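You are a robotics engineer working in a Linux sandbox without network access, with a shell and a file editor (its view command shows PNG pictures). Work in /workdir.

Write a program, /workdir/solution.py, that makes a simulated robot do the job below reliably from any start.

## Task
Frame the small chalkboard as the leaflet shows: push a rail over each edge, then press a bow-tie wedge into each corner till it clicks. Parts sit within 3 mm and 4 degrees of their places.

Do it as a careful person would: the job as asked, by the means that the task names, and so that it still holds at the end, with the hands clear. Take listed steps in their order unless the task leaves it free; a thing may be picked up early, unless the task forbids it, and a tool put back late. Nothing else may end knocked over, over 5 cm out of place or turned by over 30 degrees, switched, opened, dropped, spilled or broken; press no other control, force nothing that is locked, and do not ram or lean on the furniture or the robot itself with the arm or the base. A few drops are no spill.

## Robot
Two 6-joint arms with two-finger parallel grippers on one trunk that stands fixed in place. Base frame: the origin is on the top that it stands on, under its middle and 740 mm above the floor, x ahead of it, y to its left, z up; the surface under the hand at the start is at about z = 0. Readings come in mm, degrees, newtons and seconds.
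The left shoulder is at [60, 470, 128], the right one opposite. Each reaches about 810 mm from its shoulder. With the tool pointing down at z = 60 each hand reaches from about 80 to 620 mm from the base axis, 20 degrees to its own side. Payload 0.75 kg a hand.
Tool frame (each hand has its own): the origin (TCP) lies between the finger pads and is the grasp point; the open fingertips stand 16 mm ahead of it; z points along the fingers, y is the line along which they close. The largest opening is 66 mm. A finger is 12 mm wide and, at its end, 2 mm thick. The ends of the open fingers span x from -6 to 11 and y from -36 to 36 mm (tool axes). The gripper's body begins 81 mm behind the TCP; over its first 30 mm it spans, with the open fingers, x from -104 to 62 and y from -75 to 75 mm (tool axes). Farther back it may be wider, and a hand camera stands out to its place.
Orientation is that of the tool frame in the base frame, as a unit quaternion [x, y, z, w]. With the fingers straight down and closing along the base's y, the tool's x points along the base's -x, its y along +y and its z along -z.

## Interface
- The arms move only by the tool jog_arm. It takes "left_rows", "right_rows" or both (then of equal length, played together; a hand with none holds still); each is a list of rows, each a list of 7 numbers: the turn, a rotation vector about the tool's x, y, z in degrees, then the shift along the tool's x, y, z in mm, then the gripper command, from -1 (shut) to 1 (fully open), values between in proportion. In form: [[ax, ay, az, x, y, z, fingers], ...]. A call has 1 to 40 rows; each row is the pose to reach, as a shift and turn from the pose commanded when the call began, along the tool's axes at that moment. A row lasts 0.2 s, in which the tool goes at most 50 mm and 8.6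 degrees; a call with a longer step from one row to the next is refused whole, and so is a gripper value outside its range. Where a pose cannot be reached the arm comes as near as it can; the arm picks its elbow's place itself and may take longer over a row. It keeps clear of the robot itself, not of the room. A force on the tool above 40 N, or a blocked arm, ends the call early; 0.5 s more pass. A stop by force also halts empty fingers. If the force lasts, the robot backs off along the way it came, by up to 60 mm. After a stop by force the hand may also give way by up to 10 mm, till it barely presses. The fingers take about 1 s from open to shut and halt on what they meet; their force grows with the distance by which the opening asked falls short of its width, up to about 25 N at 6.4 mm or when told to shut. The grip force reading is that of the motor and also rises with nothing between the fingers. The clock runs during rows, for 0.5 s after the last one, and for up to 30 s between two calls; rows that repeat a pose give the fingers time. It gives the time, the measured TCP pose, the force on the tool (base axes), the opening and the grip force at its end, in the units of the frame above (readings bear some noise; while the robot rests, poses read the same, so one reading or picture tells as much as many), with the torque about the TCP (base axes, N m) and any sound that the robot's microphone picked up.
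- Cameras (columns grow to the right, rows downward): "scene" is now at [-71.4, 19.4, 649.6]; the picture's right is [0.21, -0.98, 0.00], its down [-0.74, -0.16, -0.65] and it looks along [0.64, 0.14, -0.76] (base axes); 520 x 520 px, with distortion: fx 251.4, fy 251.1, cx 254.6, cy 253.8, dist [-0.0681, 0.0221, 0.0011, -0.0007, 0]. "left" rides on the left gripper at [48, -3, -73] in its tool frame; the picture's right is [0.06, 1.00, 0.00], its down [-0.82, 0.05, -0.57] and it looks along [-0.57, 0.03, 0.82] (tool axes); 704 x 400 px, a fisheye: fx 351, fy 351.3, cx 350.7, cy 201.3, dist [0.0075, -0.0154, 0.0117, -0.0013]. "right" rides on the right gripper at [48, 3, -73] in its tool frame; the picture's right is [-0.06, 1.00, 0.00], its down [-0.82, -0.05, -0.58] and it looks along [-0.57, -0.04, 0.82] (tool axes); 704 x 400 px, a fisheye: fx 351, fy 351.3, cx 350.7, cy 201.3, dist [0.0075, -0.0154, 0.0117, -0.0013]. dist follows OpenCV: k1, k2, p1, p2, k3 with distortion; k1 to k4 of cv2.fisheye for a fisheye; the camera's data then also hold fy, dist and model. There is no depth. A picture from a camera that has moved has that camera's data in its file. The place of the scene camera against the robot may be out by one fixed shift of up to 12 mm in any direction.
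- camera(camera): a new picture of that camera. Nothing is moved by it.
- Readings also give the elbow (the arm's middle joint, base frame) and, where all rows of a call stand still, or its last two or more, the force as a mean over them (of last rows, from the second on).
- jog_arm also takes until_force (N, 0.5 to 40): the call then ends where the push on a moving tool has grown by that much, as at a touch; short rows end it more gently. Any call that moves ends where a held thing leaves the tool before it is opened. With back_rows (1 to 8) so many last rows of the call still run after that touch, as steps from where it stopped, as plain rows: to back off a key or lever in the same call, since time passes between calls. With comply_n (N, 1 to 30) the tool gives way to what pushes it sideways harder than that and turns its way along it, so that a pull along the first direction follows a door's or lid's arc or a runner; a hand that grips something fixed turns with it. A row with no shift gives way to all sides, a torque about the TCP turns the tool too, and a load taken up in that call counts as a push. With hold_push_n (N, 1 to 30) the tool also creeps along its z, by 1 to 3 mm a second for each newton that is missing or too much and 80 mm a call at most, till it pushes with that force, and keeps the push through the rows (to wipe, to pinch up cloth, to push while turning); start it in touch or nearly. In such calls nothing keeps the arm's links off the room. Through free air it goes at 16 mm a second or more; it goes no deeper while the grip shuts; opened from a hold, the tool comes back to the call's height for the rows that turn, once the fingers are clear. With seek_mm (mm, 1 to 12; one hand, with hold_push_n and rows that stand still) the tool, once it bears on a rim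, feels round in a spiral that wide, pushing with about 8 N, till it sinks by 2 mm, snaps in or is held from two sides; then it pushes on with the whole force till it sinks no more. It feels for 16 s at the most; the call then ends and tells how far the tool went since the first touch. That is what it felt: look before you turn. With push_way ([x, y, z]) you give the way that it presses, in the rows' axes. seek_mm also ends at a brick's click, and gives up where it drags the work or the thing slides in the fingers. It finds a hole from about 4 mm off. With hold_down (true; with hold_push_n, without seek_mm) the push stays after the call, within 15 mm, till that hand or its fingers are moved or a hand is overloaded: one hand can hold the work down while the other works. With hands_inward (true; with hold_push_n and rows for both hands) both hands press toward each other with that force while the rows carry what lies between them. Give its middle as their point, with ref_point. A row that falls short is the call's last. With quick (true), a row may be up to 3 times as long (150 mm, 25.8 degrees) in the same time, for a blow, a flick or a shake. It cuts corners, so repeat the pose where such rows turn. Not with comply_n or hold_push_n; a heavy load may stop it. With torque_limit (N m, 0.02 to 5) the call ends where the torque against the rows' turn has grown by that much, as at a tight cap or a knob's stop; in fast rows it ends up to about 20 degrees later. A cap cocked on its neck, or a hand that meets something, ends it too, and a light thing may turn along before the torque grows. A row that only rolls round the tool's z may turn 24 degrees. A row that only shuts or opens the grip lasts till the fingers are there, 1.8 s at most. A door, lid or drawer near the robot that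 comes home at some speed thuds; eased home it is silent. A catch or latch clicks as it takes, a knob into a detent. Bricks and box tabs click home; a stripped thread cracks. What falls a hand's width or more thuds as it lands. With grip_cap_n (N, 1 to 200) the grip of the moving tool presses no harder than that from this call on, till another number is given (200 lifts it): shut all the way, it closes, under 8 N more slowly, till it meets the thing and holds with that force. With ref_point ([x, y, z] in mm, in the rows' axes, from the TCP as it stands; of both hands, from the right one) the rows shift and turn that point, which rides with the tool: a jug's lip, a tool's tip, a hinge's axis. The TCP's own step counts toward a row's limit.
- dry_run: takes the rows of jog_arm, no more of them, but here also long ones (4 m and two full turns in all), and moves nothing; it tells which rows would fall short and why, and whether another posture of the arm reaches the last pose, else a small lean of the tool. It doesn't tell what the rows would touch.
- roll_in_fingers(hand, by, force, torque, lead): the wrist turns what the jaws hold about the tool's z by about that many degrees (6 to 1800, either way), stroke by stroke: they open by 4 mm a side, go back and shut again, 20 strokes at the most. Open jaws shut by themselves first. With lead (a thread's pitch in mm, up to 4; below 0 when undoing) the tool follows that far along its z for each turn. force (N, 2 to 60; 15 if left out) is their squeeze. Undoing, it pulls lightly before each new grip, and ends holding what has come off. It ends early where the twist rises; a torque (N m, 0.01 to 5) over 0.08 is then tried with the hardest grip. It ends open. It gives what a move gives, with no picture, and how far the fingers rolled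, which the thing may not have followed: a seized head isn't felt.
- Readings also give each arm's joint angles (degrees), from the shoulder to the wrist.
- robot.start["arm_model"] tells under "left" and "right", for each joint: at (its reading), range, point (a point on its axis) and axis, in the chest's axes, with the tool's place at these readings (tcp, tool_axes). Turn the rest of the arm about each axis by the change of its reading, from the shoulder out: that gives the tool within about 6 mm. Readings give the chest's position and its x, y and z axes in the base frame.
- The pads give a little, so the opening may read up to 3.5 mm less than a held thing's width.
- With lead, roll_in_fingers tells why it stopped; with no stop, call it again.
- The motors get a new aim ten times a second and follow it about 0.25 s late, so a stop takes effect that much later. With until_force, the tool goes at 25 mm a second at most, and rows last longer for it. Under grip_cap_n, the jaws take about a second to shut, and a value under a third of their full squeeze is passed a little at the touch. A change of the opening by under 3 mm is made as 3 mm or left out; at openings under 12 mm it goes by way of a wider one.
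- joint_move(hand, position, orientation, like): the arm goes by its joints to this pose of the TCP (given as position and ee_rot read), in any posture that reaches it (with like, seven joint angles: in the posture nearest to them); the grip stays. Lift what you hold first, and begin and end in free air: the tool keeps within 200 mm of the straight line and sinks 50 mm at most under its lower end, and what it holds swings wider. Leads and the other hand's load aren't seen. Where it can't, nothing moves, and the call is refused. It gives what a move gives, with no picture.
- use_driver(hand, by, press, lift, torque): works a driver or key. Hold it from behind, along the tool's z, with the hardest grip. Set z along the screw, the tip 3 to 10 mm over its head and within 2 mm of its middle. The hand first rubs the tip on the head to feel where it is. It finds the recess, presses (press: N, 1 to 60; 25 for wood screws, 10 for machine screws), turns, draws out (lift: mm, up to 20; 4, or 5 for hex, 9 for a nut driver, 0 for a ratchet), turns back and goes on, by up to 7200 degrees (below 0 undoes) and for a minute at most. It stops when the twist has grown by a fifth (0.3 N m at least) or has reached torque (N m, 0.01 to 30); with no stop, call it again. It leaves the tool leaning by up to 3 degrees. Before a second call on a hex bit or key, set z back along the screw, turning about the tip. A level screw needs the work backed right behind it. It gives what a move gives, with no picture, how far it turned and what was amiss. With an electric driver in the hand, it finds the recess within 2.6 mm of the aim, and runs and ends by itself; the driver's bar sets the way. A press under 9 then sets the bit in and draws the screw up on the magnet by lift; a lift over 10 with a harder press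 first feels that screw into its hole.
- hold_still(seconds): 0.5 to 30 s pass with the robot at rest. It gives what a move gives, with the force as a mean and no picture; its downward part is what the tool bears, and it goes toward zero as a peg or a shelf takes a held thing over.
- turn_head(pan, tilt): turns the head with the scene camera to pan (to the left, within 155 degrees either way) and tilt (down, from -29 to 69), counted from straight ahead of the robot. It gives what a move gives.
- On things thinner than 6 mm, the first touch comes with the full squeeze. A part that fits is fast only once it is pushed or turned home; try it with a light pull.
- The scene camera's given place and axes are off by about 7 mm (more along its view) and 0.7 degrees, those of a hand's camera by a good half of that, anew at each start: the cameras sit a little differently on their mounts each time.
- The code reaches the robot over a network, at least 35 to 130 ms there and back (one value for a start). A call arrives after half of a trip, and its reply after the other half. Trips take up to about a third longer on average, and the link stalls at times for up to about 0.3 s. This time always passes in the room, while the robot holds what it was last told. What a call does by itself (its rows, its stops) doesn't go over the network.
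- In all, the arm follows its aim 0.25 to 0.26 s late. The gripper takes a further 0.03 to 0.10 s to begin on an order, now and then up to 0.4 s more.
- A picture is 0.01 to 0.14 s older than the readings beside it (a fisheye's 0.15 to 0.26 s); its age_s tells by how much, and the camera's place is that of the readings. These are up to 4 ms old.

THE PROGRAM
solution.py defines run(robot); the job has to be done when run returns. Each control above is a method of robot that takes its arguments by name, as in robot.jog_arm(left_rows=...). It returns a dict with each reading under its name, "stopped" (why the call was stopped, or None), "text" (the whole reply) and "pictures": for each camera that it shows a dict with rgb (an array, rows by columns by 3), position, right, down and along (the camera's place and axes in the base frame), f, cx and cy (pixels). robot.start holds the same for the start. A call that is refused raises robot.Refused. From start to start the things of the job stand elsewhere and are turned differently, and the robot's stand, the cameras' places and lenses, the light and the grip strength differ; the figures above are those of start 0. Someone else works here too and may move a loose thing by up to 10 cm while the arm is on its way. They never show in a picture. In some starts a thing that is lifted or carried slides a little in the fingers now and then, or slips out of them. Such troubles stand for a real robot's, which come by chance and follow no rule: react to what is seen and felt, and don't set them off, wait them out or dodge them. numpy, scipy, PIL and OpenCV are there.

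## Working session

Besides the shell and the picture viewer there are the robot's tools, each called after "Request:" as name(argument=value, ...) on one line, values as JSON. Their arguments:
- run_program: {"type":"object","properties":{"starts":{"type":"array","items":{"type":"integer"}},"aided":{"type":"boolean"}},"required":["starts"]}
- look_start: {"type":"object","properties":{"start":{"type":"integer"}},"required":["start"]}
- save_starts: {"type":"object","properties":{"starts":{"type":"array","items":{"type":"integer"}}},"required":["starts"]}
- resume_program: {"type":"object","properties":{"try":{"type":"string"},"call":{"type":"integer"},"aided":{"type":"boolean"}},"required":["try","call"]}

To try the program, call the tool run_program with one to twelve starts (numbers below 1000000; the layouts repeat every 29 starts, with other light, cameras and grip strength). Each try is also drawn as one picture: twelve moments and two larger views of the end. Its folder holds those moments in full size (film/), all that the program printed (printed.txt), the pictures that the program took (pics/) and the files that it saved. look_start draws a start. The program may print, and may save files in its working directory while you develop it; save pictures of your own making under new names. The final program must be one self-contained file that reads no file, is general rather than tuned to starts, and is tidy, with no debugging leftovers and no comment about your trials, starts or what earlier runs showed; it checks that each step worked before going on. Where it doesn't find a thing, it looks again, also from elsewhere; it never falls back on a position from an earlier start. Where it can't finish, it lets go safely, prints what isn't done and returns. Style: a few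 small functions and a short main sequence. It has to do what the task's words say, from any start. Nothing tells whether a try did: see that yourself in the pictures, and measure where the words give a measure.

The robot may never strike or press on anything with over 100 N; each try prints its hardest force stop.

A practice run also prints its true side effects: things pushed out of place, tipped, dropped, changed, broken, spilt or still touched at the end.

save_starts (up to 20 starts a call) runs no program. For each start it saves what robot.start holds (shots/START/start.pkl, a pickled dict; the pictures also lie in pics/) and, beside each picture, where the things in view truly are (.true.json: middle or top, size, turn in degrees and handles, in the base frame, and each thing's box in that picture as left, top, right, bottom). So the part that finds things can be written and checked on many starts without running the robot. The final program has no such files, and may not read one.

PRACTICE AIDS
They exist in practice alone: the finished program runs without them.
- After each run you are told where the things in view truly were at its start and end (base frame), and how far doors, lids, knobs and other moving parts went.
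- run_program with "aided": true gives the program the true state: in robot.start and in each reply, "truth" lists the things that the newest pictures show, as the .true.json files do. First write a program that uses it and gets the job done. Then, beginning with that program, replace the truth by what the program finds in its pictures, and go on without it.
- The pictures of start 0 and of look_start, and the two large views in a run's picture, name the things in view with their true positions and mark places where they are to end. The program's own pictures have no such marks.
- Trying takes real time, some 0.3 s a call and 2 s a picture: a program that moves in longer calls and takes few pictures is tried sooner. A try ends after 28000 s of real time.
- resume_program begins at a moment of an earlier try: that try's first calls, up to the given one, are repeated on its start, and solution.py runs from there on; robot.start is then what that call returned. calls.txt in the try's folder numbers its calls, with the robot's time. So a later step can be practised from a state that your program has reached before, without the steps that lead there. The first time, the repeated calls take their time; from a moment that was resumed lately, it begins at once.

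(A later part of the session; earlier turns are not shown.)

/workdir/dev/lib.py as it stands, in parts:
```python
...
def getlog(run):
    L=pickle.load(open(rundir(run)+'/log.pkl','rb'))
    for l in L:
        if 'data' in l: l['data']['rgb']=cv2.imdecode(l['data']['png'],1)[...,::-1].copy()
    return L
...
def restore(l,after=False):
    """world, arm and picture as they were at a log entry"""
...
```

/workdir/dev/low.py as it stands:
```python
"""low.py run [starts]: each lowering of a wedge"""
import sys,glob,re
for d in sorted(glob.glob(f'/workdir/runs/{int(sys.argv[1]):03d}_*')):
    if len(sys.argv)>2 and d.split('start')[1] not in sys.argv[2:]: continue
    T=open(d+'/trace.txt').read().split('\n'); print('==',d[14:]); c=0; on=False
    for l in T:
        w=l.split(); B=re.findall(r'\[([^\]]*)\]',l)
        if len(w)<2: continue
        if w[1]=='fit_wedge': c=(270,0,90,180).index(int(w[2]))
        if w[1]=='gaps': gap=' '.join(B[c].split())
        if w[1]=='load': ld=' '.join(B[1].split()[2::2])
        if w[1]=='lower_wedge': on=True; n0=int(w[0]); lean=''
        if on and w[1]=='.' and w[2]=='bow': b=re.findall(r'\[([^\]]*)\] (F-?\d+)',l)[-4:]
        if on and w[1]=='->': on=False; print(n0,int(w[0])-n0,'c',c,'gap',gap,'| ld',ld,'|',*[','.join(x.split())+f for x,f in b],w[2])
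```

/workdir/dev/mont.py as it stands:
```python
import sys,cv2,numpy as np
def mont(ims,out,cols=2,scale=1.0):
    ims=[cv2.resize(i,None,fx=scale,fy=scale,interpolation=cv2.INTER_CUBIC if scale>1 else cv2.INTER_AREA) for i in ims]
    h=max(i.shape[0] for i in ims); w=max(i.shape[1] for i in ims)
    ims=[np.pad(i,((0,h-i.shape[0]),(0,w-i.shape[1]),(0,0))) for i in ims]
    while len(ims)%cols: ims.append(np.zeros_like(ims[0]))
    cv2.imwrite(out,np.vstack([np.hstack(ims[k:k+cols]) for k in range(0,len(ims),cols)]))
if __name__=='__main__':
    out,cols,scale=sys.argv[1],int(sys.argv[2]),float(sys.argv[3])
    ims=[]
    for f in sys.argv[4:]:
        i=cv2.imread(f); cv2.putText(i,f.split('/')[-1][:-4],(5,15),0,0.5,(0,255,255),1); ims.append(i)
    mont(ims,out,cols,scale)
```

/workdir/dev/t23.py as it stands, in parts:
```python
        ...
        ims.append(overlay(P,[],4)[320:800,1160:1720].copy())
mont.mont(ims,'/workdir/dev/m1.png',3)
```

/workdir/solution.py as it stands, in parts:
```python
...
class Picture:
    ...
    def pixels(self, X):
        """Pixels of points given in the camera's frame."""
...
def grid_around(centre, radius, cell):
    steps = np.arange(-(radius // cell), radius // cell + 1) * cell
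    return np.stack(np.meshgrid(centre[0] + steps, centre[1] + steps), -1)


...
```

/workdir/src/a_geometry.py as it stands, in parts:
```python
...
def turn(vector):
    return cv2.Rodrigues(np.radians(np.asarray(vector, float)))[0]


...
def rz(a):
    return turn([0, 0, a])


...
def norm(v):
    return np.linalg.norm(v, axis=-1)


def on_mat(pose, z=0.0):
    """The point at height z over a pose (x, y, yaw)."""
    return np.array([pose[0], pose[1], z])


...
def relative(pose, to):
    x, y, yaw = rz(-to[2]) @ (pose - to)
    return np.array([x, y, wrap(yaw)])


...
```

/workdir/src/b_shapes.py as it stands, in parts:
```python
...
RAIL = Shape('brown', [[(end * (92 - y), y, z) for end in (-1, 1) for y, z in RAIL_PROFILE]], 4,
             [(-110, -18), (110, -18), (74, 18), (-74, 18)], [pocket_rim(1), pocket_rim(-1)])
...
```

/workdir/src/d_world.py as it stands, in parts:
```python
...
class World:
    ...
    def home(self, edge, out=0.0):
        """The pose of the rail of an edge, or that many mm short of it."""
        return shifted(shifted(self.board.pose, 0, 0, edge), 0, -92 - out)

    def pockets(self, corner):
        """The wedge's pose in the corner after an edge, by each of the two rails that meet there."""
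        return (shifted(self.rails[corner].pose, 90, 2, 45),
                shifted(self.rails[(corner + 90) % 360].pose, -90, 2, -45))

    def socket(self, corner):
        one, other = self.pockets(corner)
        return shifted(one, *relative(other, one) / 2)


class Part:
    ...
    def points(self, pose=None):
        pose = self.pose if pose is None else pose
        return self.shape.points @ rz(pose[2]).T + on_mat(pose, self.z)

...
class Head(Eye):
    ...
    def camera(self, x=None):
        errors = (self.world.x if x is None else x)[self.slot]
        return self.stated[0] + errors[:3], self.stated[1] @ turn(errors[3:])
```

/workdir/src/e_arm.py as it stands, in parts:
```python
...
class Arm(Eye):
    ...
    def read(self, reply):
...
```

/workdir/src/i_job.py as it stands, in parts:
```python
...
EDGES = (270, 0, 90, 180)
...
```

```bash
cd /workdir; python dev/sum.py 35; python dev/low.py 35; ls runs | tail -30; cat dev/lib.py; ls runs/035_start3
```

```text
== 035_start1 n.py", line 1233, in run |     attempt(world, *steps[0][1:]) |     ~~~~~~~^^^^^^^^^^^^^^^^^^^^^^ |   File "solution.py", line 1217, in attempt |     recover(world) |     ^^^^^^^ | NameError: name 'recover' is not defined

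  24 rail 270: detour R slide_ 
  101 rail 0: R slide_ 
  144 rail 90: slide_ 
  192 rail 180: slide_ 
  230 wedge 270: slide_ low press snap F29 
  318 wedge 0: detour low low low [397 carry a part has slid to the fingertips]
== 035_start3 The chalkboard is framed. | cpu 32.850537403 calls 785 pics 104

  24 rail 270: detour slide_ 
  80 rail 0: detour R slide_ 
  154 rail 90: slide_ 
  195 rail 180: slide_ 
  232 wedge 270: slide_ low low press snap F20 
  345 wedge 0: slide_ low low low low low press snap F15 
  580 wedge 90: low press snap F15 
  644 wedge 180: low low low low press snap F12
== 035_start5 n.py", line 1233, in run |     attempt(world, *steps[0][1:]) |     ~~~~~~~^^^^^^^^^^^^^^^^^^^^^^ |   File "solution.py", line 1217, in attempt |     recover(world) |     ^^^^^^^ | NameError: name 'recover' is not defined

  24 rail 270: [45 look a part is not where it was] 
  47 rail 270: R slide_ 
  85 rail 0: slide_ 
  130 rail 90: detour slide_ 
  171 rail 180: slide_ 
  213 wedge 270: detour low press snap F12 
  271 wedge 0: slide_ slide_ [319 slide_home a rail did not go over its edge] 
  320 wedge 0: slide_ detour low low low low low slid3 low low [534 insert a wedge does not go into its socket]
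== 035_start7 n.py", line 1233, in run |     attempt(world, *steps[0][1:]) |     ~~~~~~~^^^^^^^^^^^^^^^^^^^^^^ |   File "solution.py", line 1217, in attempt |     recover(world) |     ^^^^^^^ | NameError: name 'recover' is not defined

  24 rail 270: slide_ 
  67 rail 0: detour slide_ 
  105 rail 90: detour detour R slide_ 
  182 rail 180: slide_ 
  226 wedge 270: low low low press snap F12 
  316 wedge 0: low low press snap F14 
  409 wedge 90: slide_ low press snap F18 
  491 wedge 180: detour R [529 insert the rails do not meet in a corner]
== 035_start1
270 17 c 0 gap -1.38 -1.01 0.49 | ld 0.16 -0.57 | 0.2,-0.8,19.9F2 0.2,-0.9,19.9F6 0.2,-0.8,19.8F6 0.2,-0.8,19.8F10 True
339 17 c 1 gap -0.03 -1.08 -0.12 | ld 0.29 -0.16 | 0.6,-0.4,22.9F3 1.4,-1.2,22.7F3 0.7,-0.6,21.7F3 0.7,-0.7,21.6F8 False
359 14 c 1 gap 0.22 -1.13 0.27 | ld 0.11 -2.44 | -0.,0.5,24.7F-1 0.2,0.2,24.5F1 -0.1,0.4,21.2F1 -0.1,0.3,21.2F6 False
376 18 c 1 gap -0.18 -1.12 -0.28 | ld 0.12 -1.81 | -0.1,-0.3,31.8F2 0.3,-0.5,29.F2 0.7,-0.6,24.4F2 0.9,-1.,22.F7 False
== 035_start3
274 15 c 0 gap 0.27 -0.94 0.02 | ld 0.06 -0.46 | -0.1,0.2,23.6F2 -0.1,0.8,21.7F0 -0.,0.7,21.6F5 0.1,0.7,21.6F8 False
292 25 c 0 gap 0.18 -1.18 -0.08 | ld -0.19 -2.88 | -0.1,-0.1,22.1F3 -0.2,-0.,21.8F3 -0.2,0.2,20.8F2 -0.1,-0.4,18.9F3 True
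387 21 c 1 gap -0.12 1.02 -0.42 | ld 0.05 -0.06 | -0.1,0.,20.6F5 0.3,-0.4,20.8F3 0.4,-0.4,20.8F6 0.5,-0.5,20.8F7 False
411 42 c 1 gap -0.02 0.92 -0.1 | ld -0.03 -0.15 | -0.1,-1.,20.8F1 -0.,-1.,20.9F2 0.,-1.,20.9F5 0.1,-1.1,20.9F7 False
456 26 c 1 gap -0.07 1.05 -0.14 | ld -0.01 -0.23 | 0.3,0.1,21.2F6 0.3,0.1,21.2F6 0.5,0.4,21.F6 0.7,0.1,21.F7 False
485 27 c 1 gap -0.13 0.98 -0.42 | ld -0. -0.08 | 0.1,0.1,20.7F4 0.6,-0.5,20.7F3 0.6,-0.6,20.7F6 0.6,-0.7,20.7F8 False
515 41 c 1 gap -0.11 1.08 -0.4 | ld 0. 0.16 | 0.5,-0.1,21.2F2 0.3,0.5,19.5F3 0.3,0.4,19.4F4 0.4,0.2,17.4F4 True
599 22 c 2 gap -1.06 1.09 0.04 | ld -0.1 -0.4 | -0.3,-0.1,20.1F3 -0.2,-0.1,20.1F4 -0.1,-0.2,20.F4 -0.,-0.2,20.F9 True
663 19 c 3 gap 0.06 0.8 0.07 | ld 0.12 -0.35 | -0.3,0.4,22.4F1 -0.3,0.2,21.6F1 -0.2,0.3,21.F3 -0.3,0.3,21.F8 False
685 22 c 3 gap -0.21 0.53 -0.31 | ld -0.48 -2.47 | 0.1,0.1,23.1F1 -0.,0.1,22.6F1 -0.1,0.2,21.3F2 -0.1,0.2,21.2F6 False
710 26 c 3 gap -0.18 0.28 -0.27 | ld -0.06 -0.54 | 0.3,0.,21.5F1 -0.,-0.,20.3F2 -0.,0.,20.3F5 0.1,-0.,20.2F8 False
739 21 c 3 gap -0.34 -1.05 -0.37 | ld 0.04 -0.36 | 0.1,-0.2,21.6F2 0.,-0.2,20.3F1 0.1,-0.2,20.1F2 0.1,-0.3,20.F6 True
== 035_start5
233 16 c 0 gap -0.4 -0.98 -0.26 | ld 0.81 -0.04 | 0.3,-0.6,21.9F1 0.3,-0.7,21.8F3 0.3,-0.6,21.5F4 0.2,-1.,18.3F1 True
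355 23 c 1 gap -1.38 1.09 -0.91 | ld 0.28 -0. | 0.2,-0.9,24.3F1 0.2,-0.5,22.4F3 0.2,-0.6,22.4F4 0.5,-0.9,22.3F8 False
381 24 c 1 gap -1.38 0.65 -1.18 | ld -0.02 -0.11 | 0.3,-0.5,22.8F2 0.8,-1.,22.5F6 0.8,-1.,22.6F4 0.8,-1.1,22.5F6 False
408 25 c 1 gap -1.48 0.38 -1.23 | ld -0.02 -0.22 | 0.3,-0.4,22.7F4 0.1,-0.1,22.7F2 0.,-0.1,22.6F5 0.2,-0.4,22.6F9 False
436 30 c 1 gap -1.44 0.05 -1.27 | ld 0. -0.16 | 0.,-0.2,23.1F5 0.,-0.2,23.1F4 0.1,-0.2,23.1F5 0.2,-0.3,23.F7 False
469 18 c 1 gap -1.22 -0.13 -0.99 | ld 0.06 0.16 | 0.2,0.7,23.1F5 0.5,0.2,23.1F4 0.7,0.,22.9F6 0.7,-0.1,22.9F8 False
490 19 c 1 gap -1.54 -0.47 -1.26 | ld 3.34 -1.2 | -0.5,-0.1,26.2F1 -0.6,-0.,25.8F2 -0.8,0.,23.3F2 -0.8,-0.1,23.2F6 False
512 21 c 1 gap -1.48 -0.51 -1.35 | ld -0. -0.52 | -0.2,-0.1,30.3F2 -0.2,-0.4,28.7F0 -0.4,-0.6,27.3F2 0.,0.1,26.8F7 False
== 035_start7
246 12 c 0 gap 0.09 -1.05 -0.05 | ld -0.38 0.11 | 0.2,0.1,22.F5 0.2,-0.,22.F5 0.2,-0.,22.F6 0.2,-0.1,22.F7 False
261 15 c 0 gap 0.26 -1.1 0.15 | ld 0.15 0.32 | 0.1,-0.3,24.1F1 0.2,-0.1,22.9F1 0.1,-0.,21.9F4 0.1,-0.,21.9F10 False
279 15 c 0 gap 0.22 -0.96 0.08 | ld 0.08 -0.05 | 0.2,-0.1,23.1F1 0.3,-0.1,21.2F0 0.1,-0.4,20.4F3 -0.,-0.1,17.6F2 True
339 24 c 1 gap 0.07 0.2 -0.31 | ld 0.12 -0.09 | -0.2,-0.8,21.8F6 0.,-1.2,21.8F3 0.,-1.1,21.8F5 0.2,-1.3,21.8F10 False
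366 23 c 1 gap 0.21 0.22 -0.2 | ld -0.02 -0.72 | -0.1,0.5,20.3F-1 -0.1,0.3,20.2F1 0.1,-0.1,19.8F3 -0.3,-0.1,16.3F2 True
445 20 c 2 gap 0.09 0.77 -0.6 | ld -0.01 -0.03 | -0.4,-0.5,19.8F2 0.5,-0.7,19.2F2 0.6,-0.7,19.1F4 0.7,-0.7,19.1F7 True
015_start0
016_start0
017_start0
018_start0
018_start1
018_start2
019_start1
020_start0
021_start0
022_start0
023_start0
024_start0
025_start0
025_start1
026_start0
027_start0
028_start0
029_start0
030_start0
031_start0
032_start0
033_start0
034_start1
034_start3
034_start5
034_start7
035_start1
035_start3
035_start5
035_start7
import glob,json,pickle,os,sys
for f in sorted(glob.glob('/workdir/src/[a-y]_*.py')): exec(compile(open(f).read(),f,'exec'))
np.set_printoptions(precision=2,suppress=True,linewidth=200)
SH=dict(B=BOARD,R=RAIL,W=WEDGE)
def load(f):
    j=json.load(open(f[:-4]+'.json')); j['rgb']=cv2.imread(f)[...,::-1].copy(); return j
class FakeRobot:
    def __init__(s,start): s.start=start
def overlay(picture,things,sc=1,gamma=.7,base=None):
    im=np.uint8(255*(picture.data['rgb'][...,::-1]/255.)**gamma) if base is None else cv2.cvtColor(np.uint8(255*np.nan_to_num(picture.maps[base]).clip(0,1)),cv2.COLOR_GRAY2BGR)
    im=cv2.resize(im,None,fx=sc,fy=sc,interpolation=cv2.INTER_CUBIC)
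    for k,(shape,R,t) in enumerate(things):
        i=shape.outline(-R.T@t)
        for other,M,o in things[:k]+things[k+1:]: i&=~other.hides((shape.points@R.T+t-o)@M,-o@M)
        for u in picture.pixels(shape.points[i]@R.T+t):
            if np.isfinite(u).all() and abs(u).max()<2000: cv2.circle(im,np.int32(((u+.5)*sc-.5)*16),12,(0,0,255),-1,cv2.LINE_AA,4)
    m=cv2.resize(np.uint8(np.isnan(picture.maps['mat'])),None,fx=sc,fy=sc,interpolation=cv2.INTER_NEAREST); im[m>0,0]=np.minimum(im[m>0,0].astype(int)+70,255)
    return im
def seen(arm,parts,jit=np.zeros(6)):
    p,R=arm.camera(); p,R=p+jit[:3],turn(jit[3:])@R
    return [(a.shape,R.T@rz(a.pose[2]),R.T@(on_mat(a.pose,a.z)-p)) for a in parts]+([arm.load.seen()] if arm.load else [])
_fit=fit
def fit(*a):
    global LAST
    LAST=_fit(*a); return LAST
def rundir(run): return sorted(glob.glob('/workdir/runs/%03d_start%s'%(int(str(run).split('/')[0]),(str(run)+'/*').split('/')[1])))[0]
def getlog(run):
    L=pickle.load(open(rundir(run)+'/log.pkl','rb'))
    for l in L:
        if 'data' in l: l['data']['rgb']=cv2.imdecode(l['data']['png'],1)[...,::-1].copy()
    return L
def start(n): return pickle.load(open(f'/workdir/shots/{n}/start.pkl','rb'))
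def mkpart(W,nm,slot,z):
    p=Part.__new__(Part); p.world,p.shape,p.slot,p.z=W,SH[nm],slot,z; return p
def restore(l,after=False):
    """world, arm and picture as they were at a log entry"""
    W=World(FakeRobot(start(0))); A=getattr(W,l['arm']); A.read(l['reply'])
    P=Picture(l['data']); A.mount=A.mount[0],A.reading[1].T@P.R
    W.x=l['x'].copy(); W.cov=np.float64(l['cov']); parts=l['parts']; ld=l['load']; W.jit=np.zeros(6)
    if after and 'x1' in l: W.x=l['x1'][:-6].copy(); parts=l['parts1']; W.jit=l['x1'][-6:]
    if after and 'load1' in l: ld=l['load1']
    W.parts=[mkpart(W,*p) for p in parts]
    W.board=[p for p in W.parts if p.shape is BOARD][0]
    if ld:
        A.load=Load.__new__(Load); A.load.arm,A.load.part,A.load.R,A.load.t=A,mkpart(W,ld[0],None,0),ld[1],ld[2]
    return W,A,A.picture(l['data'])
calls.txt
film
film.png
log.pkl
mov.pkl
pics
printed.txt
solution.py
trace.txt
```

```bash
cd /workdir; python - <<'E'
import json,glob
f=glob.glob('shots/3/pics/*scene*.true.json')[0]
print(open(f).read()[:1800])
E
grep -n "gaps\|snap\|fit_wedge\|slide_home" runs/035_start3/trace.txt | cut -c1-170; grep -n "gaps\|snap\|fit_wedge\|slide_home" runs/035_start7/trace.txt | cut -c1-170
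```

```text
{"time_s": 0.0, "things": [{"name": "grooved frame rail", "centre": [323.0, 427.0, 11.0], "size": [220.0, 36.0, 22.0], "yaw": 176.0, "tilt": 0, "foot_top_z": [0.0, 22.0], "box": [143, 168, 189, 226]}, {"name": "grooved frame rail", "centre": [277.0, -23.0, 11.0], "size": [220.0, 36.0, 22.0], "yaw": -13.0, "tilt": 0, "foot_top_z": [0.0, 22.0], "box": [300, 224, 343, 293]}, {"name": "grooved frame rail", "centre": [409.0, -160.0, 11.0], "size": [220.0, 36.0, 22.0], "yaw": 161.0, "tilt": 0, "foot_top_z": [0.0, 22.0], "box": [353, 197, 396, 254]}, {"name": "grooved frame rail", "centre": [210.0, 320.0, 11.0], "size": [220.0, 36.0, 22.0], "yaw": -175.0, "tilt": 0, "foot_top_z": [0.0, 22.0], "box": [163, 204, 203, 275]}, {"name": "bow-tie wedge", "centre": [202.0, 545.0, 7.0], "size": [33.0, 33.0, 14.0], "yaw": -5.0, "tilt": 0, "foot_top_z": [0.0, 14.0], "box": [109, 215, 118, 226]}, {"name": "bow-tie wedge", "centre": [325.0, 490.0, 7.0], "size": [33.0, 33.0, 14.0], "yaw": 12.0, "tilt": 0, "foot_top_z": [0.0, 14.0], "box": [146, 187, 157, 198]}, {"name": "bow-tie wedge", "centre": [190.0, 126.0, 7.0], "size": [33.0, 33.0, 14.0], "yaw": 161.0, "tilt": 0, "foot_top_z": [0.0, 14.0], "box": [249, 261, 258, 273]}, {"name": "bow-tie wedge", "centre": [415.0, 60.0, 7.0], "size": [33.0, 33.0, 14.0], "yaw": 48.0, "tilt": 0, "foot_top_z": [0.0, 14.0], "box": [295, 201, 307, 211]}, {"name": "slotted oak stand", "centre": [315.0, -485.0, 64.0], "size": [132.0, 132.0, 127.0], "yaw": -90.0, "tilt": 0, "foot_top_z": [0.0, 127.0], "box": [472, 261, 523, 324]}, {"name": "pumpkin leaflet", "centre": [569.0, -485.0, 133.0], "size": [420.0, 193.0, 265.0], "yaw": -90.0, "tilt": 0, "foot_top_z": [0.0, 265.0], "box": [417, 103, 523, 250]}, {"name": "pumpkin rib", "centre": [380.0, -299.0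, 67.0], "
54: 62    slide_home  270
124:132    slide_home  0
171:174    slide_home  90
218:215    slide_home  180
237:232  fit_wedge  270
240:235         gaps [-0.56 -2.52 -0.37] [ 0.   -1.09 -0.12] [ 0.43  0.1  -0.04] [-1.15 -0.83  0.53]
241:235      slide_home  270
266:259         gaps [ 0.15 -0.94  0.29] [ 0.17 -1.69  0.16] [ 0.19  0.01 -0.14] [-1.85 -0.69 -0.32]
283:274         gaps [ 0.27 -0.94  0.02] [-0.08 -1.85  0.13] [ 0.06  0.19 -0.21] [-1.35 -1.55  0.06]
293:292         gaps [ 0.18 -1.18 -0.08] [ 0.51 -1.94  0.18] [ 0.17  0.11 -0.12] [-1.12 -1.85  0.03]
309:343        #  ['heard: snap']
312:345  fit_wedge  0
315:348         gaps [1.3  0.   0.35] [-0.25 -1.34  0.05] [ 0.32 -0.09  0.01] [-1.2  -1.56 -0.41]
316:348      slide_home  90 [ 0.76 -1.13]
341:372         gaps [ 0.37 -0.24  0.49] [-0.11  0.89 -0.42] [-0.47  1.52  0.58] [-2.41 -0.13 -0.66]
358:387         gaps [ 0.44 -0.29  0.55] [-0.12  1.02 -0.42] [-0.78  1.45  0.53] [-2.4  -0.13 -0.66]
370:411         gaps [0.79 0.38 0.39] [-0.02  0.92 -0.1 ] [-0.33  1.52  0.37] [-2.4  -0.13 -0.65]
384:456         gaps [0.95 0.05 0.32] [-0.07  1.05 -0.14] [0.09 1.23 0.47] [-2.39 -0.13 -0.65]
397:485         gaps [ 0.58 -0.15  0.57] [-0.13  0.98 -0.42] [-0.7   1.59  0.5 ] [-2.38 -0.13 -0.65]
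410:515         gaps [0.05 0.32 0.44] [-0.11  1.08 -0.4 ] [-0.8   2.03  0.61] [-2.38 -0.13 -0.65]
431:578        #  ['heard: snap']
434:580  fit_wedge  90
437:583         gaps [0.2  0.03 0.06] [-0.82  0.45 -0.26] [-0.93  1.07  0.21] [-1.29 -1.01 -0.  ]
454:599         gaps [0.14 0.58 0.86] [-1.34 -0.07 -0.53] [-1.06  1.09  0.04] [-1.48  0.55 -0.37]
470:642        #  ['heard: snap']
473:644  fit_wedge  180
476:647         gaps [0.38 0.45 0.44] [-1.06  0.86 -0.4 ] [-0.94  0.3   0.03] [-0.18  0.45 -0.07]
493:663         gaps [-0.3   0.08  0.17] [-1.    0.41 -0.27] [-0.22 -0.23  0.03] [0.06 0.8  0.07]
503:685         gaps [-0.11  0.19  0.27] [-1.02  0.44 -0.26] [ 0.05 -0.74  0.3 ] [-0.21  0.53 -0.31]
514:710         gaps [0.09 0.47 0.28] [-1.05  0.56 -0.24] [-0.31 -0.46  0.23] [-0.18  0.28 -0.27]
524:739         gaps [0.81 0.66 0.31] [-0.95  0.65 -0.23] [-0.96 -0.26  0.28] [-0.34 -1.05 -0.37]
540:782        #  ['heard: snap']
32: 45    slide_home  270
82: 88    slide_home  0
156:160    slide_home  90
208:208    slide_home  180
229:226  fit_wedge  270
232:230         gaps [ 0.48 -1.08 -0.08] [-0.87 -0.05  0.19] [-0.95 -1.23 -0.58] [-0.1  -0.36  0.47]
250:246         gaps [ 0.09 -1.05 -0.05] [-0.91 -0.23  0.24] [-0.95 -1.23 -0.57] [-0.4  -0.1   0.39]
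260:261         gaps [ 0.26 -1.1   0.15] [-0.9  -0.41  0.13] [-0.95 -1.23 -0.57] [-0.41  0.01  0.29]
272:279         gaps [ 0.22 -0.96  0.08] [-0.94 -0.51  0.21] [-0.95 -1.23 -0.57] [-0.49 -0.22  0.29]
289:314        #  ['heard: snap']
292:316  fit_wedge  0
295:319         gaps [ 1.27 -2.02  0.62] [ 0.41  0.31 -0.09] [-1.28 -0.27 -0.43] [-1.34  0.11 -0.09]
318:339         gaps [ 0.26 -1.93  0.72] [ 0.07  0.2  -0.31] [-2.54  0.12 -0.8 ] [-0.42  0.79  0.38]
330:366         gaps [ 0.31 -1.81  0.6 ] [ 0.21  0.22 -0.2 ] [-2.18  0.11 -0.77] [-0.43  0.78  0.37]
345:407        #  ['heard: snap']
348:409  fit_wedge  90
351:412         gaps [ 0.23 -1.19  0.09] [-0.21 -0.59  0.11] [-0.76 -1.13 -1.  ] [1.27 0.87 0.81]
352:412      slide_home  180 [1.33 0.26]
370:429         gaps [-1.   -0.64 -0.06] [ 0.38 -0.97  0.38] [ 0.26  0.4  -0.95] [-0.09  2.26  0.64]
387:445         gaps [-0.11 -0.19  0.36] [0.08 0.08 0.05] [ 0.09  0.77 -0.6 ] [-0.55  2.42  0.19]
403:489        #  ['heard: snap']
406:491  fit_wedge  180
409:494         gaps [1.1  1.17 1.12] [-0.41 -0.    0.3 ] [-0.22 -0.88 -0.47] [-1.11  2.21 -0.95]
448:529         gaps [-0.67 -0.47  0.21] [-0.67  0.1   0.3 ] [-0.28 -0.92 -0.41] [-1.09  1.89 -0.09]
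450:529    !! fit_wedge Trouble('the rails do not meet in a corner')
```

```bash
cd /workdir/dev; cat > t27.py <<'E'
"""t27.py run/start:call:corner ... rectified top views of sockets"""
from lib import *
import mont
ims=[];L={}
for a in sys.argv[1:]:
    if a.count(':')!=2: continue
    run,call,c=a.split(':'); L[run]=L.get(run) or getlog(run)
    l=[l for l in L[run] if l['call']==int(call)][0]; W,A,P=restore(l,True)
    rails=[p for p in W.parts if p.shape is RAIL]
    W.rails={e:min(rails,key=lambda r:norm((r.pose-W.home(e))[:2])) for e in EDGES}
    s=W.socket(EDGES[int(c)]); p,R=A.camera(); p,R=p+W.jit[:3],turn(W.jit[3:])@R
    g=grid_around((0,0),24,.12); G=np.dstack([g,np.full(g.shape[:2],22.)])*[1,-1,1]; X=G@rz(s[2]).T+on_mat(s)
    im=np.uint8(255*(cv2.remap(P.data['rgb'][...,::-1].copy(),*np.float32(P.pixels((X-p)@R)).transpose(2,0,1),cv2.INTER_CUBIC)/255.)**.7)
    if 'raw' not in sys.argv:
      for r in W.rails.values():
        for q in r.points()[RAIL.is_rim]:
            u=(q-on_mat(s))@rz(s[2]); cv2.circle(im,np.int32(np.array([u[0]+24,24-u[1]])/.12*16),16,(0,0,255),-1,cv2.LINE_AA,4)
    e=(p-on_mat(s))@rz(s[2])
    cv2.putText(im,f"{a} {relative(*W.pockets(EDGES[int(c)])).round(1)}",(5,15),0,.45,(0,255,255),1); cv2.putText(im,f"eye {e.round(0)}",(5,32),0,.45,(0,255,255),1); ims.append(im)
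mont.mont(ims,'/workdir/dev/m1.png',4)
E
python t27.py 35/3:235:0 35/3:259:0 35/3:274:0 35/3:372:1 35/3:583:2 35/3:647:3 35/3:739:3 35/7:230:0 35/7:246:0 35/7:319:1 35/7:429:2 35/7:494:3 raw
```

```text
(no output)
```

View /workdir/dev/m1.png

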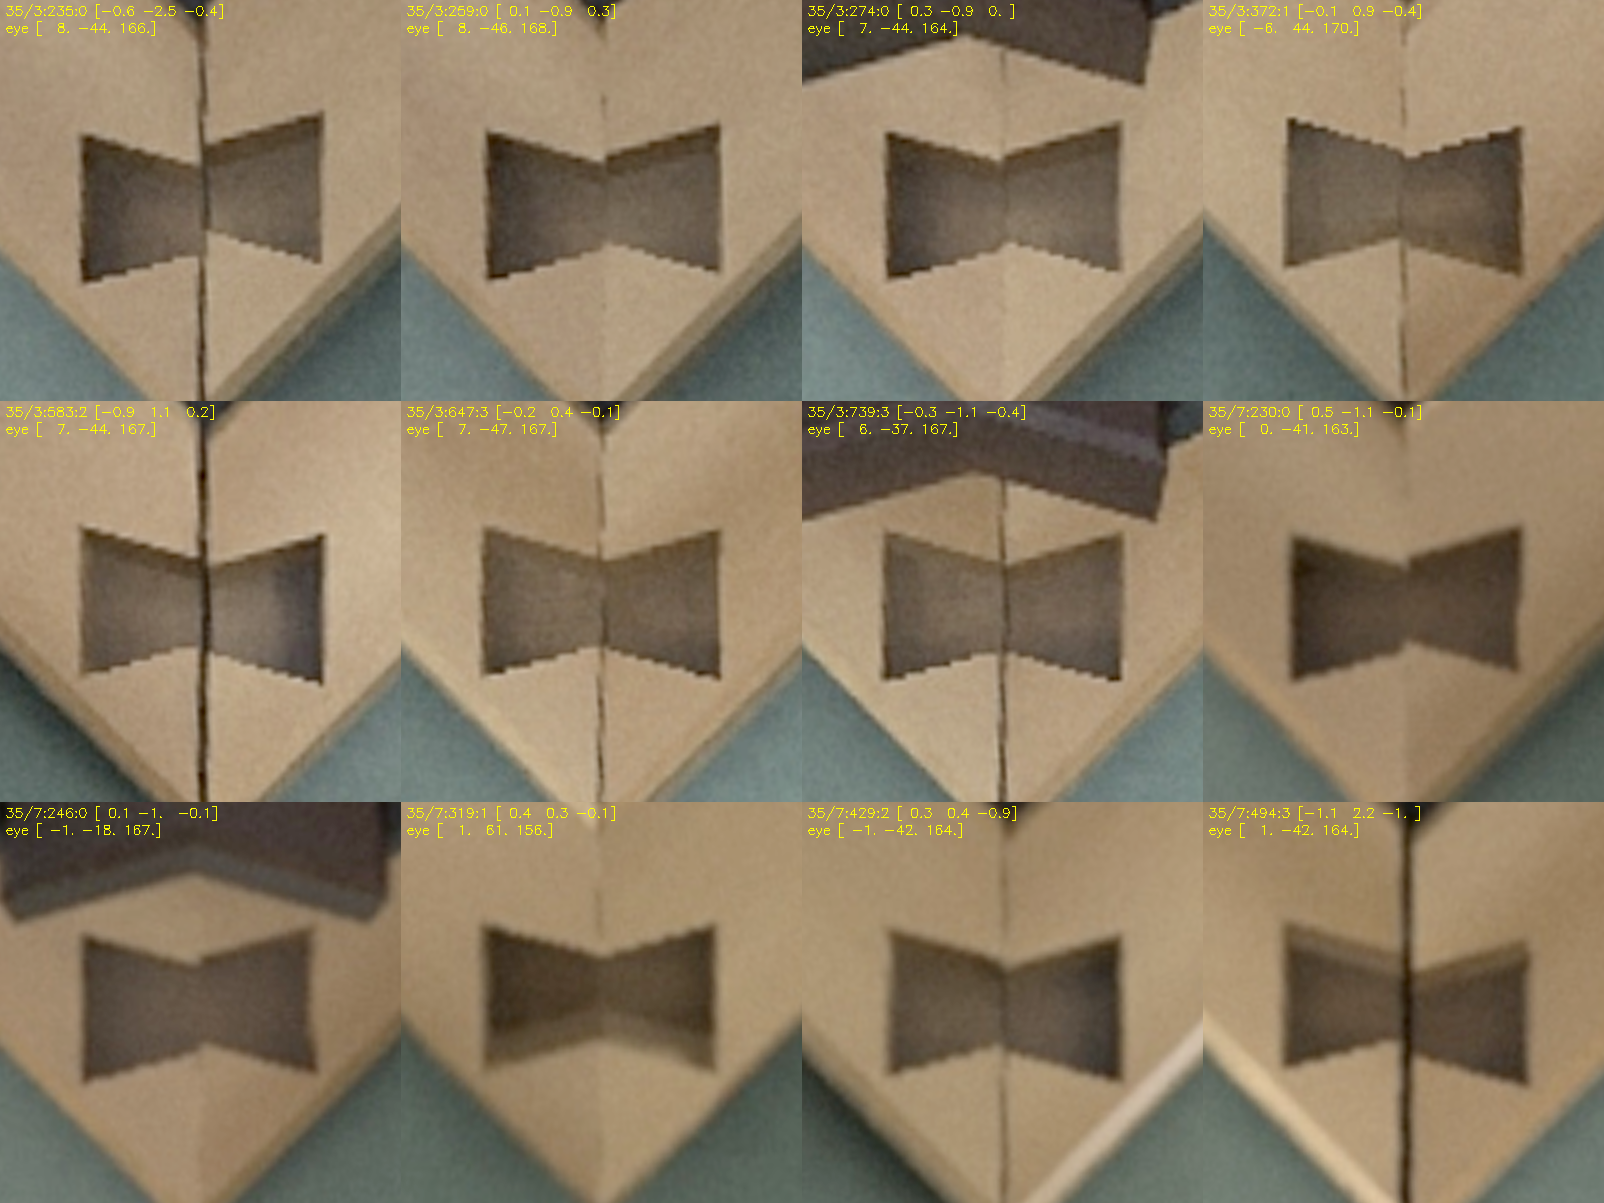

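```bash
cd /workdir/dev; python t27.py 35/3:274:0 35/3:292:0 35/3:387:1 35/3:411:1 35/3:663:3 35/3:710:3 35/3:739:3 35/7:246:0 35/7:339:1 35/5:355:1 35/5:469:1 35/1:339:1
```

```text
(no output)
```

View /workdir/dev/m1.png

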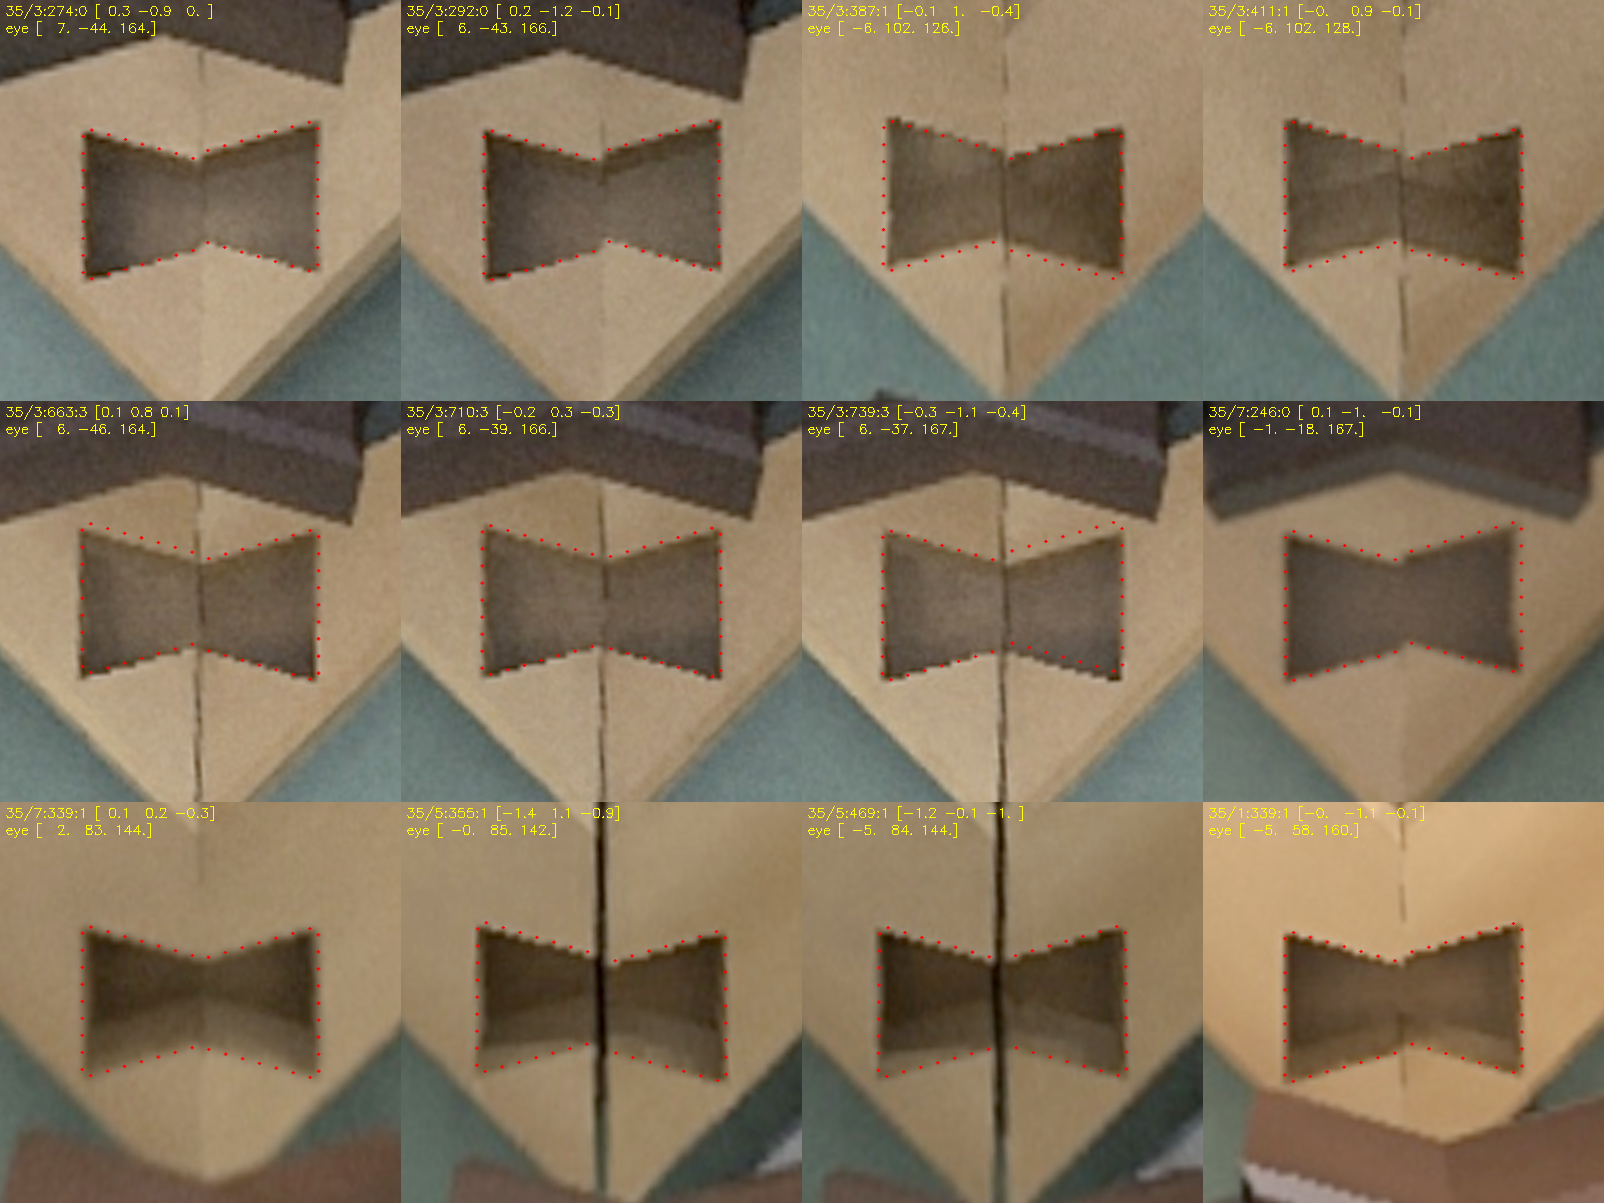

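```bash
cd /workdir/dev; cat > t28.py <<'E'
from lib import *
for run in sys.argv[1:]:
    print(run)
    for l in getlog(run):
        if 'load1' in l:
            n,R,t=l['load1']; n0,R0,t0=l['load']
            ax=0 if n=='W' else 1
            a=R[:,ax]*np.sign(R[1,ax]); c=t+R@[0,0,7 if n=='W' else 11]
            print(l['call'],l['arm'][0],n,l['tag'][:5],'mid',c,'axis off',np.degrees(a[[0,2]]),'lean %.1f'%np.degrees(np.arcsin(R[0,2])),'w %.1f'%l['reply'][l['arm']+'_gripper_width'])
E
python t28.py 35/3 35/5 35/7 35/1 | grep -v " R "
```

```text
35/3
38 l W fetch mid [ 1.26  0.07 13.57] axis off [0.08 0.03] lean 0.4 w 26.9
40 l W carry mid [ 1.24  0.07 13.65] axis off [0.11 0.01] lean 0.6 w 26.9
95 l W fetch mid [ 3.69 -0.04 16.07] axis off [ 0.04 -0.15] lean -10.0 w 26.9
97 l W carry mid [ 3.7  -0.03 16.16] axis off [ 0.08 -0.15] lean -10.0 w 26.9
272 l W fetch mid [ 3.88 -0.29 14.57] axis off [0.2  0.47] lean 0.6 w 26.9
274 l W carry mid [ 3.91 -0.25 14.64] axis off [0.28 0.42] lean 1.0 w 26.9
292 l W carry mid [ 4.03 -0.25 14.45] axis off [0.17 0.31] lean 3.9 w 26.9
385 l W fetch mid [ 4.36 -0.27 16.15] axis off [0.18 0.35] lean -29.8 w 26.9
387 l W carry mid [ 4.4  -0.25 16.19] axis off [0.23 0.41] lean -29.7 w 26.9
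411 l W carry mid [ 4.39 -0.24 16.17] axis off [0.19 0.43] lean -29.6 w 26.9
456 l W carry mid [ 4.39 -0.23 16.16] axis off [0.12 0.41] lean -29.4 w 26.9
485 l W carry mid [ 4.39 -0.25 16.15] axis off [0.03 0.33] lean -29.3 w 26.9
515 l W carry mid [ 4.39 -0.25 16.16] axis off [-0.01  0.31] lean -29.4 w 26.9
596 l W fetch mid [ 4.03 -0.15 14.15] axis off [ 0.13 -0.42] lean 0.4 w 26.9
599 l W carry mid [ 4.05 -0.17 14.05] axis off [ 0.2  -0.47] lean 0.8 w 26.9
660 l W fetch mid [ 5.24 -0.25 12.19] axis off [-0.07 -0.38] lean -0.1 w 26.9
663 l W carry mid [ 5.25 -0.25 12.32] axis off [ 0.08 -0.39] lean 0.2 w 26.9
685 l W carry mid [ 5.47 -0.22 11.9 ] axis off [-0.   -0.32] lean 2.7 w 26.9
710 l W carry mid [ 5.49 -0.21 11.85] axis off [ 0.03 -0.3 ] lean 3.2 w 26.9
739 l W carry mid [ 5.49 -0.2  11.91] axis off [ 0.03 -0.28] lean 3.6 w 26.9
35/5
231 l W fetch mid [ 2.16 -0.25 16.3 ] axis off [-0.01  0.02] lean 30.1 w 26.9
233 l W carry mid [ 1.68 -0.24 17.11] axis off [ 0.03 -0.01] lean 30.1 w 26.9
353 l W fetch mid [ 4.87 -0.85 12.77] axis off [-0.51  0.51] lean -19.9 w 26.9
355 l W carry mid [ 4.96 -0.7  13.05] axis off [-0.45  1.03] lean -19.9 w 26.9
381 l W carry mid [ 4.94 -0.6  13.03] axis off [-0.45  1.32] lean -19.8 w 26.9
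408 l W carry mid [ 4.93 -0.53 13.01] axis off [-0.51  1.53] lean -19.6 w 26.9
436 l W carry mid [ 4.91 -0.47 13.01] axis off [-0.61  1.72] lean -19.4 w 26.9
469 l W carry mid [ 4.89 -0.47 13.07] axis off [-0.54  1.79] lean -19.6 w 26.9
490 l W carry mid [ 6.16 -0.53 16.43] axis off [-0.68  1.84] lean -18.4 w 26.9
512 l W carry mid [ 6.13 -0.48 16.44] axis off [-0.79  2.  ] lean -17.9 w 26.9
35/7
243 l W fetch mid [ 4.07 -0.06 15.63] axis off [ 0.02 -0.27] lean 10.5 w 26.8
246 l W carry mid [ 4.02 -0.08 15.25] axis off [-0.02 -0.33] lean 10.4 w 26.8
261 l W carry mid [ 3.92 -0.09 15.41] axis off [ 0.01 -0.36] lean 10.0 w 26.8
279 l W carry mid [ 3.87 -0.1  15.48] axis off [-0.02 -0.48] lean 10.1 w 26.8
337 l W fetch mid [ 4.34 -0.06 17.71] axis off [ 0.34 -0.04] lean -19.8 w 26.8
339 l W carry mid [ 4.35 -0.04 17.83] axis off [ 0.32 -0.06] lean -19.7 w 26.8
366 l W carry mid [ 4.31 -0.08 17.82] axis off [ 0.38 -0.09] lean -19.0 w 26.8
443 l W fetch mid [ 3.14 -0.07 13.29] axis off [0.04 0.42] lean -10.0 w 26.8
445 l W carry mid [ 3.12 -0.05 13.28] axis off [0.13 0.5 ] lean -9.9 w 26.8
508 r W fetch mid [ 3.89  0.33 15.51] axis off [ 0.04 -0.25] lean 0.4 w 26.8
510 r W carry mid [ 3.89  0.34 15.5 ] axis off [-0.03 -0.27] lean 1.1 w 26.8
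527 l W fetch mid [ 4.43 -0.23 13.16] axis off [0.21 0.1 ] lean 0.3 w 26.8
529 l W carry mid [ 4.47 -0.15 12.83] axis off [0.11 0.23] lean 0.6 w 26.8
35/1
267 l W fetch mid [ 5.19 -0.08 14.95] axis off [ 0.21 -0.08] lean 0.8 w 26.8
270 l W carry mid [ 5.17 -0.11 15.12] axis off [ 0.36 -0.14] lean 1.3 w 26.8
336 l W fetch mid [ 4.1  -0.18 19.8 ] axis off [-0.06  0.1 ] lean -9.3 w 26.8
339 l W carry mid [ 4.11 -0.19 20.09] axis off [0.16 0.19] lean -9.1 w 26.8
359 l W carry mid [ 4.   -0.15 20.2 ] axis off [0.25 0.18] lean -6.7 w 26.8
376 l W carry mid [ 3.92 -0.14 20.32] axis off [0.15 0.02] lean -4.9 w 26.8
397 l W carry mid [ 3.89 -0.13 20.46] axis off [0.11 0.03] lean -4.1 w 26.8
```

```bash
cd /workdir; grep -h -A3 " grasp " runs/035_start*/trace.txt | grep "move.* z 2[0-9]\.\|move.* z 1[0-9]\.\|grasp.* 28" | cut -c1-150 | head -60; sed -n '/^33[0-9]/p' runs/035_start1/trace.txt | cut -c1-170
```

```text
 50        . move True z 22.9 miss [1.04 1.59 2.28] [ 0.34 -0.03 -0.09] F [0.8 0.9 1.5]
 68        . move True z 22.9 miss [-0.02  1.41 -0.26] [ 0.4  -0.21 -0.06] F [ 0.7 -0.5  2.1]
112        . move True z 24.2 miss [-0.13 -0.1  -0.1 ] [ 0.02 -0.17  0.18] F [0.9 1.3 2.2]
160        . move True z 22.9 miss [ 1.74 -0.62  0.24] [ 0.1   0.1  -0.05] F [ 2.  -1.3  2.6]
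202        . move True z 22.9 miss [ 0.4  -0.36  1.04] [-0.09  0.03 -0.15] F [0.6 0.  1.6]
262      grasp left [392.52 471.47  21.9 ] y-117l0s0 28
264        . move True z 21.9 miss [-1.5  -0.24  0.03] [ 0.11 -0.16  0.16] F [-0.1  0.4  1.9]
329      grasp left [593.28 483.26  23.19] y155l10s0 28
 32      grasp left [190.27 118.04  21.9 ] y-65l0s0 28
 35        . move True z 21.9 miss [-1.19  1.65 -0.65] [ 0.09  0.01 -0.17] F [-1.3  0.   2. ]
 52        . move True z 22.9 miss [-0.27 -0.19 -0.44] [0.08 0.03 0.15] F [ 0.2 -0.7  3.2]
 90      grasp left [414.39  55.01  23.19] y3l10s0 28
 92        . move True z 23.2 miss [-0.78 -0.9   0.38] [-0.21  0.17  0.08] F [-1.   0.6  2.8]
122        . move True z 22.2 miss [-0.67 -0.46  0.9 ] [-0.02 -0.01  0.1 ] F [1.6 0.6 1.9]
164        . move True z 22.9 miss [-0.36 -0.49  0.65] [ 0.1  -0.18 -0.02] F [ 0.4 -2.2  1.6]
205        . move True z 22.9 miss [0.26 0.18 0.68] [-0.16  0.14  0.21] F [0.3 0.3 3. ]
221      grasp left [314.21 282.76  30.4 ] y-0l0s0 36
267      grasp left [324.14 489.49  21.9 ] y146l0s0 28
269        . move True z 21.9 miss [-0.31 -0.91 -0.08] [-0.29  0.06  0.03] F [0.3 0.1 2.2]
380      grasp left [206.92 540.4   24.  ] y130l30s0 28
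382        . move True z 24.0 miss [ 0.47 -0.6  -0.75] [-0.25 -0.09  0.07] F [-0.4  0.   2.9]
591      grasp left [135.81  24.96  21.9 ] y90l0s0 28
593        . move True z 21.9 miss [ 0.53 -0.28 -0.25] [ 0.06 -0.05 -0.08] F [-0.4 -1.1  2.1]
655      grasp left [167.68 -72.22  21.9 ] y90l0s0 28
657        . move True z 21.9 miss [-0.34  1.13 -1.85] [ 0.36 -0.23 -0.02] F [-1.2  1.1  2.3]
 56        . move True z 21.0 miss [ 0.15 -0.14  0.26] [-0.05 -0.31 -0.23] F [1.3 1.1 1.7]
 96        . move True z 22.9 miss [ 0.32 -0.21  1.1 ] [-0.12 -0.18 -0.05] F [ 1.2 -1.   2.2]
140        . move True z 22.9 miss [ 1.04 -0.16  0.74] [-0.07  0.16 -0.03] F [1.2 0.  3.5]
182        . move True z 22.9 miss [-0.7  -0.08  0.17] [-0.1  -0.02 -0.23] F [0.6 0.2 3.2]
197      grasp left [350.03 287.72  30.4 ] y-180l0s0 36
225      grasp left [365.62 581.43  20.  ] y-65l-30s0 28
228        . move True z 20.0 miss [0.45 0.49 0.2 ] [ 0.13 -0.    0.05] F [ 0.6 -0.1  2.7]
348      grasp left [504.78 542.74  23.9 ] y112l20s0 28
350        . move True z 23.9 miss [-0.44 -0.27 -0.76] [-0.34 -0.32 -0.26] F [ 1.1 -0.2  1.7]
 35        . move True z 22.9 miss [ 0.16  1.02 -0.68] [ 0.23 -0.15 -0.02] F [ 0.4 -0.5  2.3]
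 78        . move True z 24.2 miss [-0.49  0.25 -0.57] [ 0.21  0.19 -0.11] F [ 1.7 -1.6  2.1]
131        . move True z 22.9 miss [0.21 0.68 1.16] [ 0.22 -0.28  0.03] F [1.5 1.6 2.7]
150        . move True z 22.9 miss [ 0.02 -0.06 -1.24] [ 0.05 -0.06 -0.49] F [-1.1  2.2  1.2]
198        . move True z 22.9 miss [-0.25  0.3   0.13] [-0.04  0.03 -0.27] F [1.1 0.1 2.7]
238      grasp left [253.02 500.07  21.8 ] y-123l-10s0 28
240        . move True z 21.8 miss [ 0.14 -0.3  -0.88] [0.05 0.17 0.12] F [1.7 0.8 3.5]
332      grasp left [534.29 390.37  23.9 ] y-116l20s0 28
334        . move True z 23.9 miss [0.02 0.28 0.68] [ 0.2  -0.17  0.  ] F [2.8 0.3 2.2]
438      grasp left [305.03 -34.54  23.19] y-11l10s0 28
440        . move True z 23.2 miss [-0.08 -0.16 -0.91] [ 0.39 -0.1  -0.02] F [ 0.1 -1.4  2.5]
502      grasp right [ 260.99 -187.74   21.9 ] y58l0s0 28
505        . move True z 21.9 miss [-0.01  0.03  1.32] [ 0.35 -0.22 -0.22] F [-0.4  0.9  1.6]
521      grasp left [197.51 -38.96  21.9 ] y90l0s0 28
524        . move True z 21.9 miss [-0.42  0.31 -0.86] [ 0.16 -0.02 -0.3 ] F [ 0.8 -1.9  2.2]
330        . move True z 43.2 miss [ 0.76 -1.13 -3.68] [-0.32  0.13  0.16] F [ 0.3  0.2 -0.7]
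331        . move True z 43.2 miss [ 1.26 -1.04 -3.37] [-0.36  0.03 -0.06] F [ 2.9  0.4 -0.5]
332        . move True z 43.2 miss [-0.27 -0.22 -3.5 ] [ 0.13  0.15 -0.11] F [10.3 -0.2  0.3]
333        . move True z 23.2 miss [-0.02 -1.22  3.37] [-0.23 -0.37 -0.08] F [ 2.9 -0.2  2.7]
336      load [1. 1.] [-0.07  0.85  0.96  0.15 -0.31 -0.19] w 26.8
336    insert left 0 [454.74  36.09 224.3 ]
336      carry left [454.74  36.09 224.3 ] 22
339        load [0.88 0.82] [ 0.01 -0.    0.29  0.09 -0.16 -0.22] w 26.8
339      measure True [0.8 0. ] B[365.13 126.81  -1.04] jit 0.06 0.01 [-0.07  0.02  0.86] [ 1.83 -0.39  0.2 ] [ 0.72 -0.57  0.32] [-0.15 -0.89  0.1 ]
339         gaps [-0.89  0.25  0.66] [-0.03 -1.08 -0.12] [-0.19  0.3   0.21] [-1.5   0.62 -0.76]
339      lower_wedge left [454.94  35.49 224.22]
```

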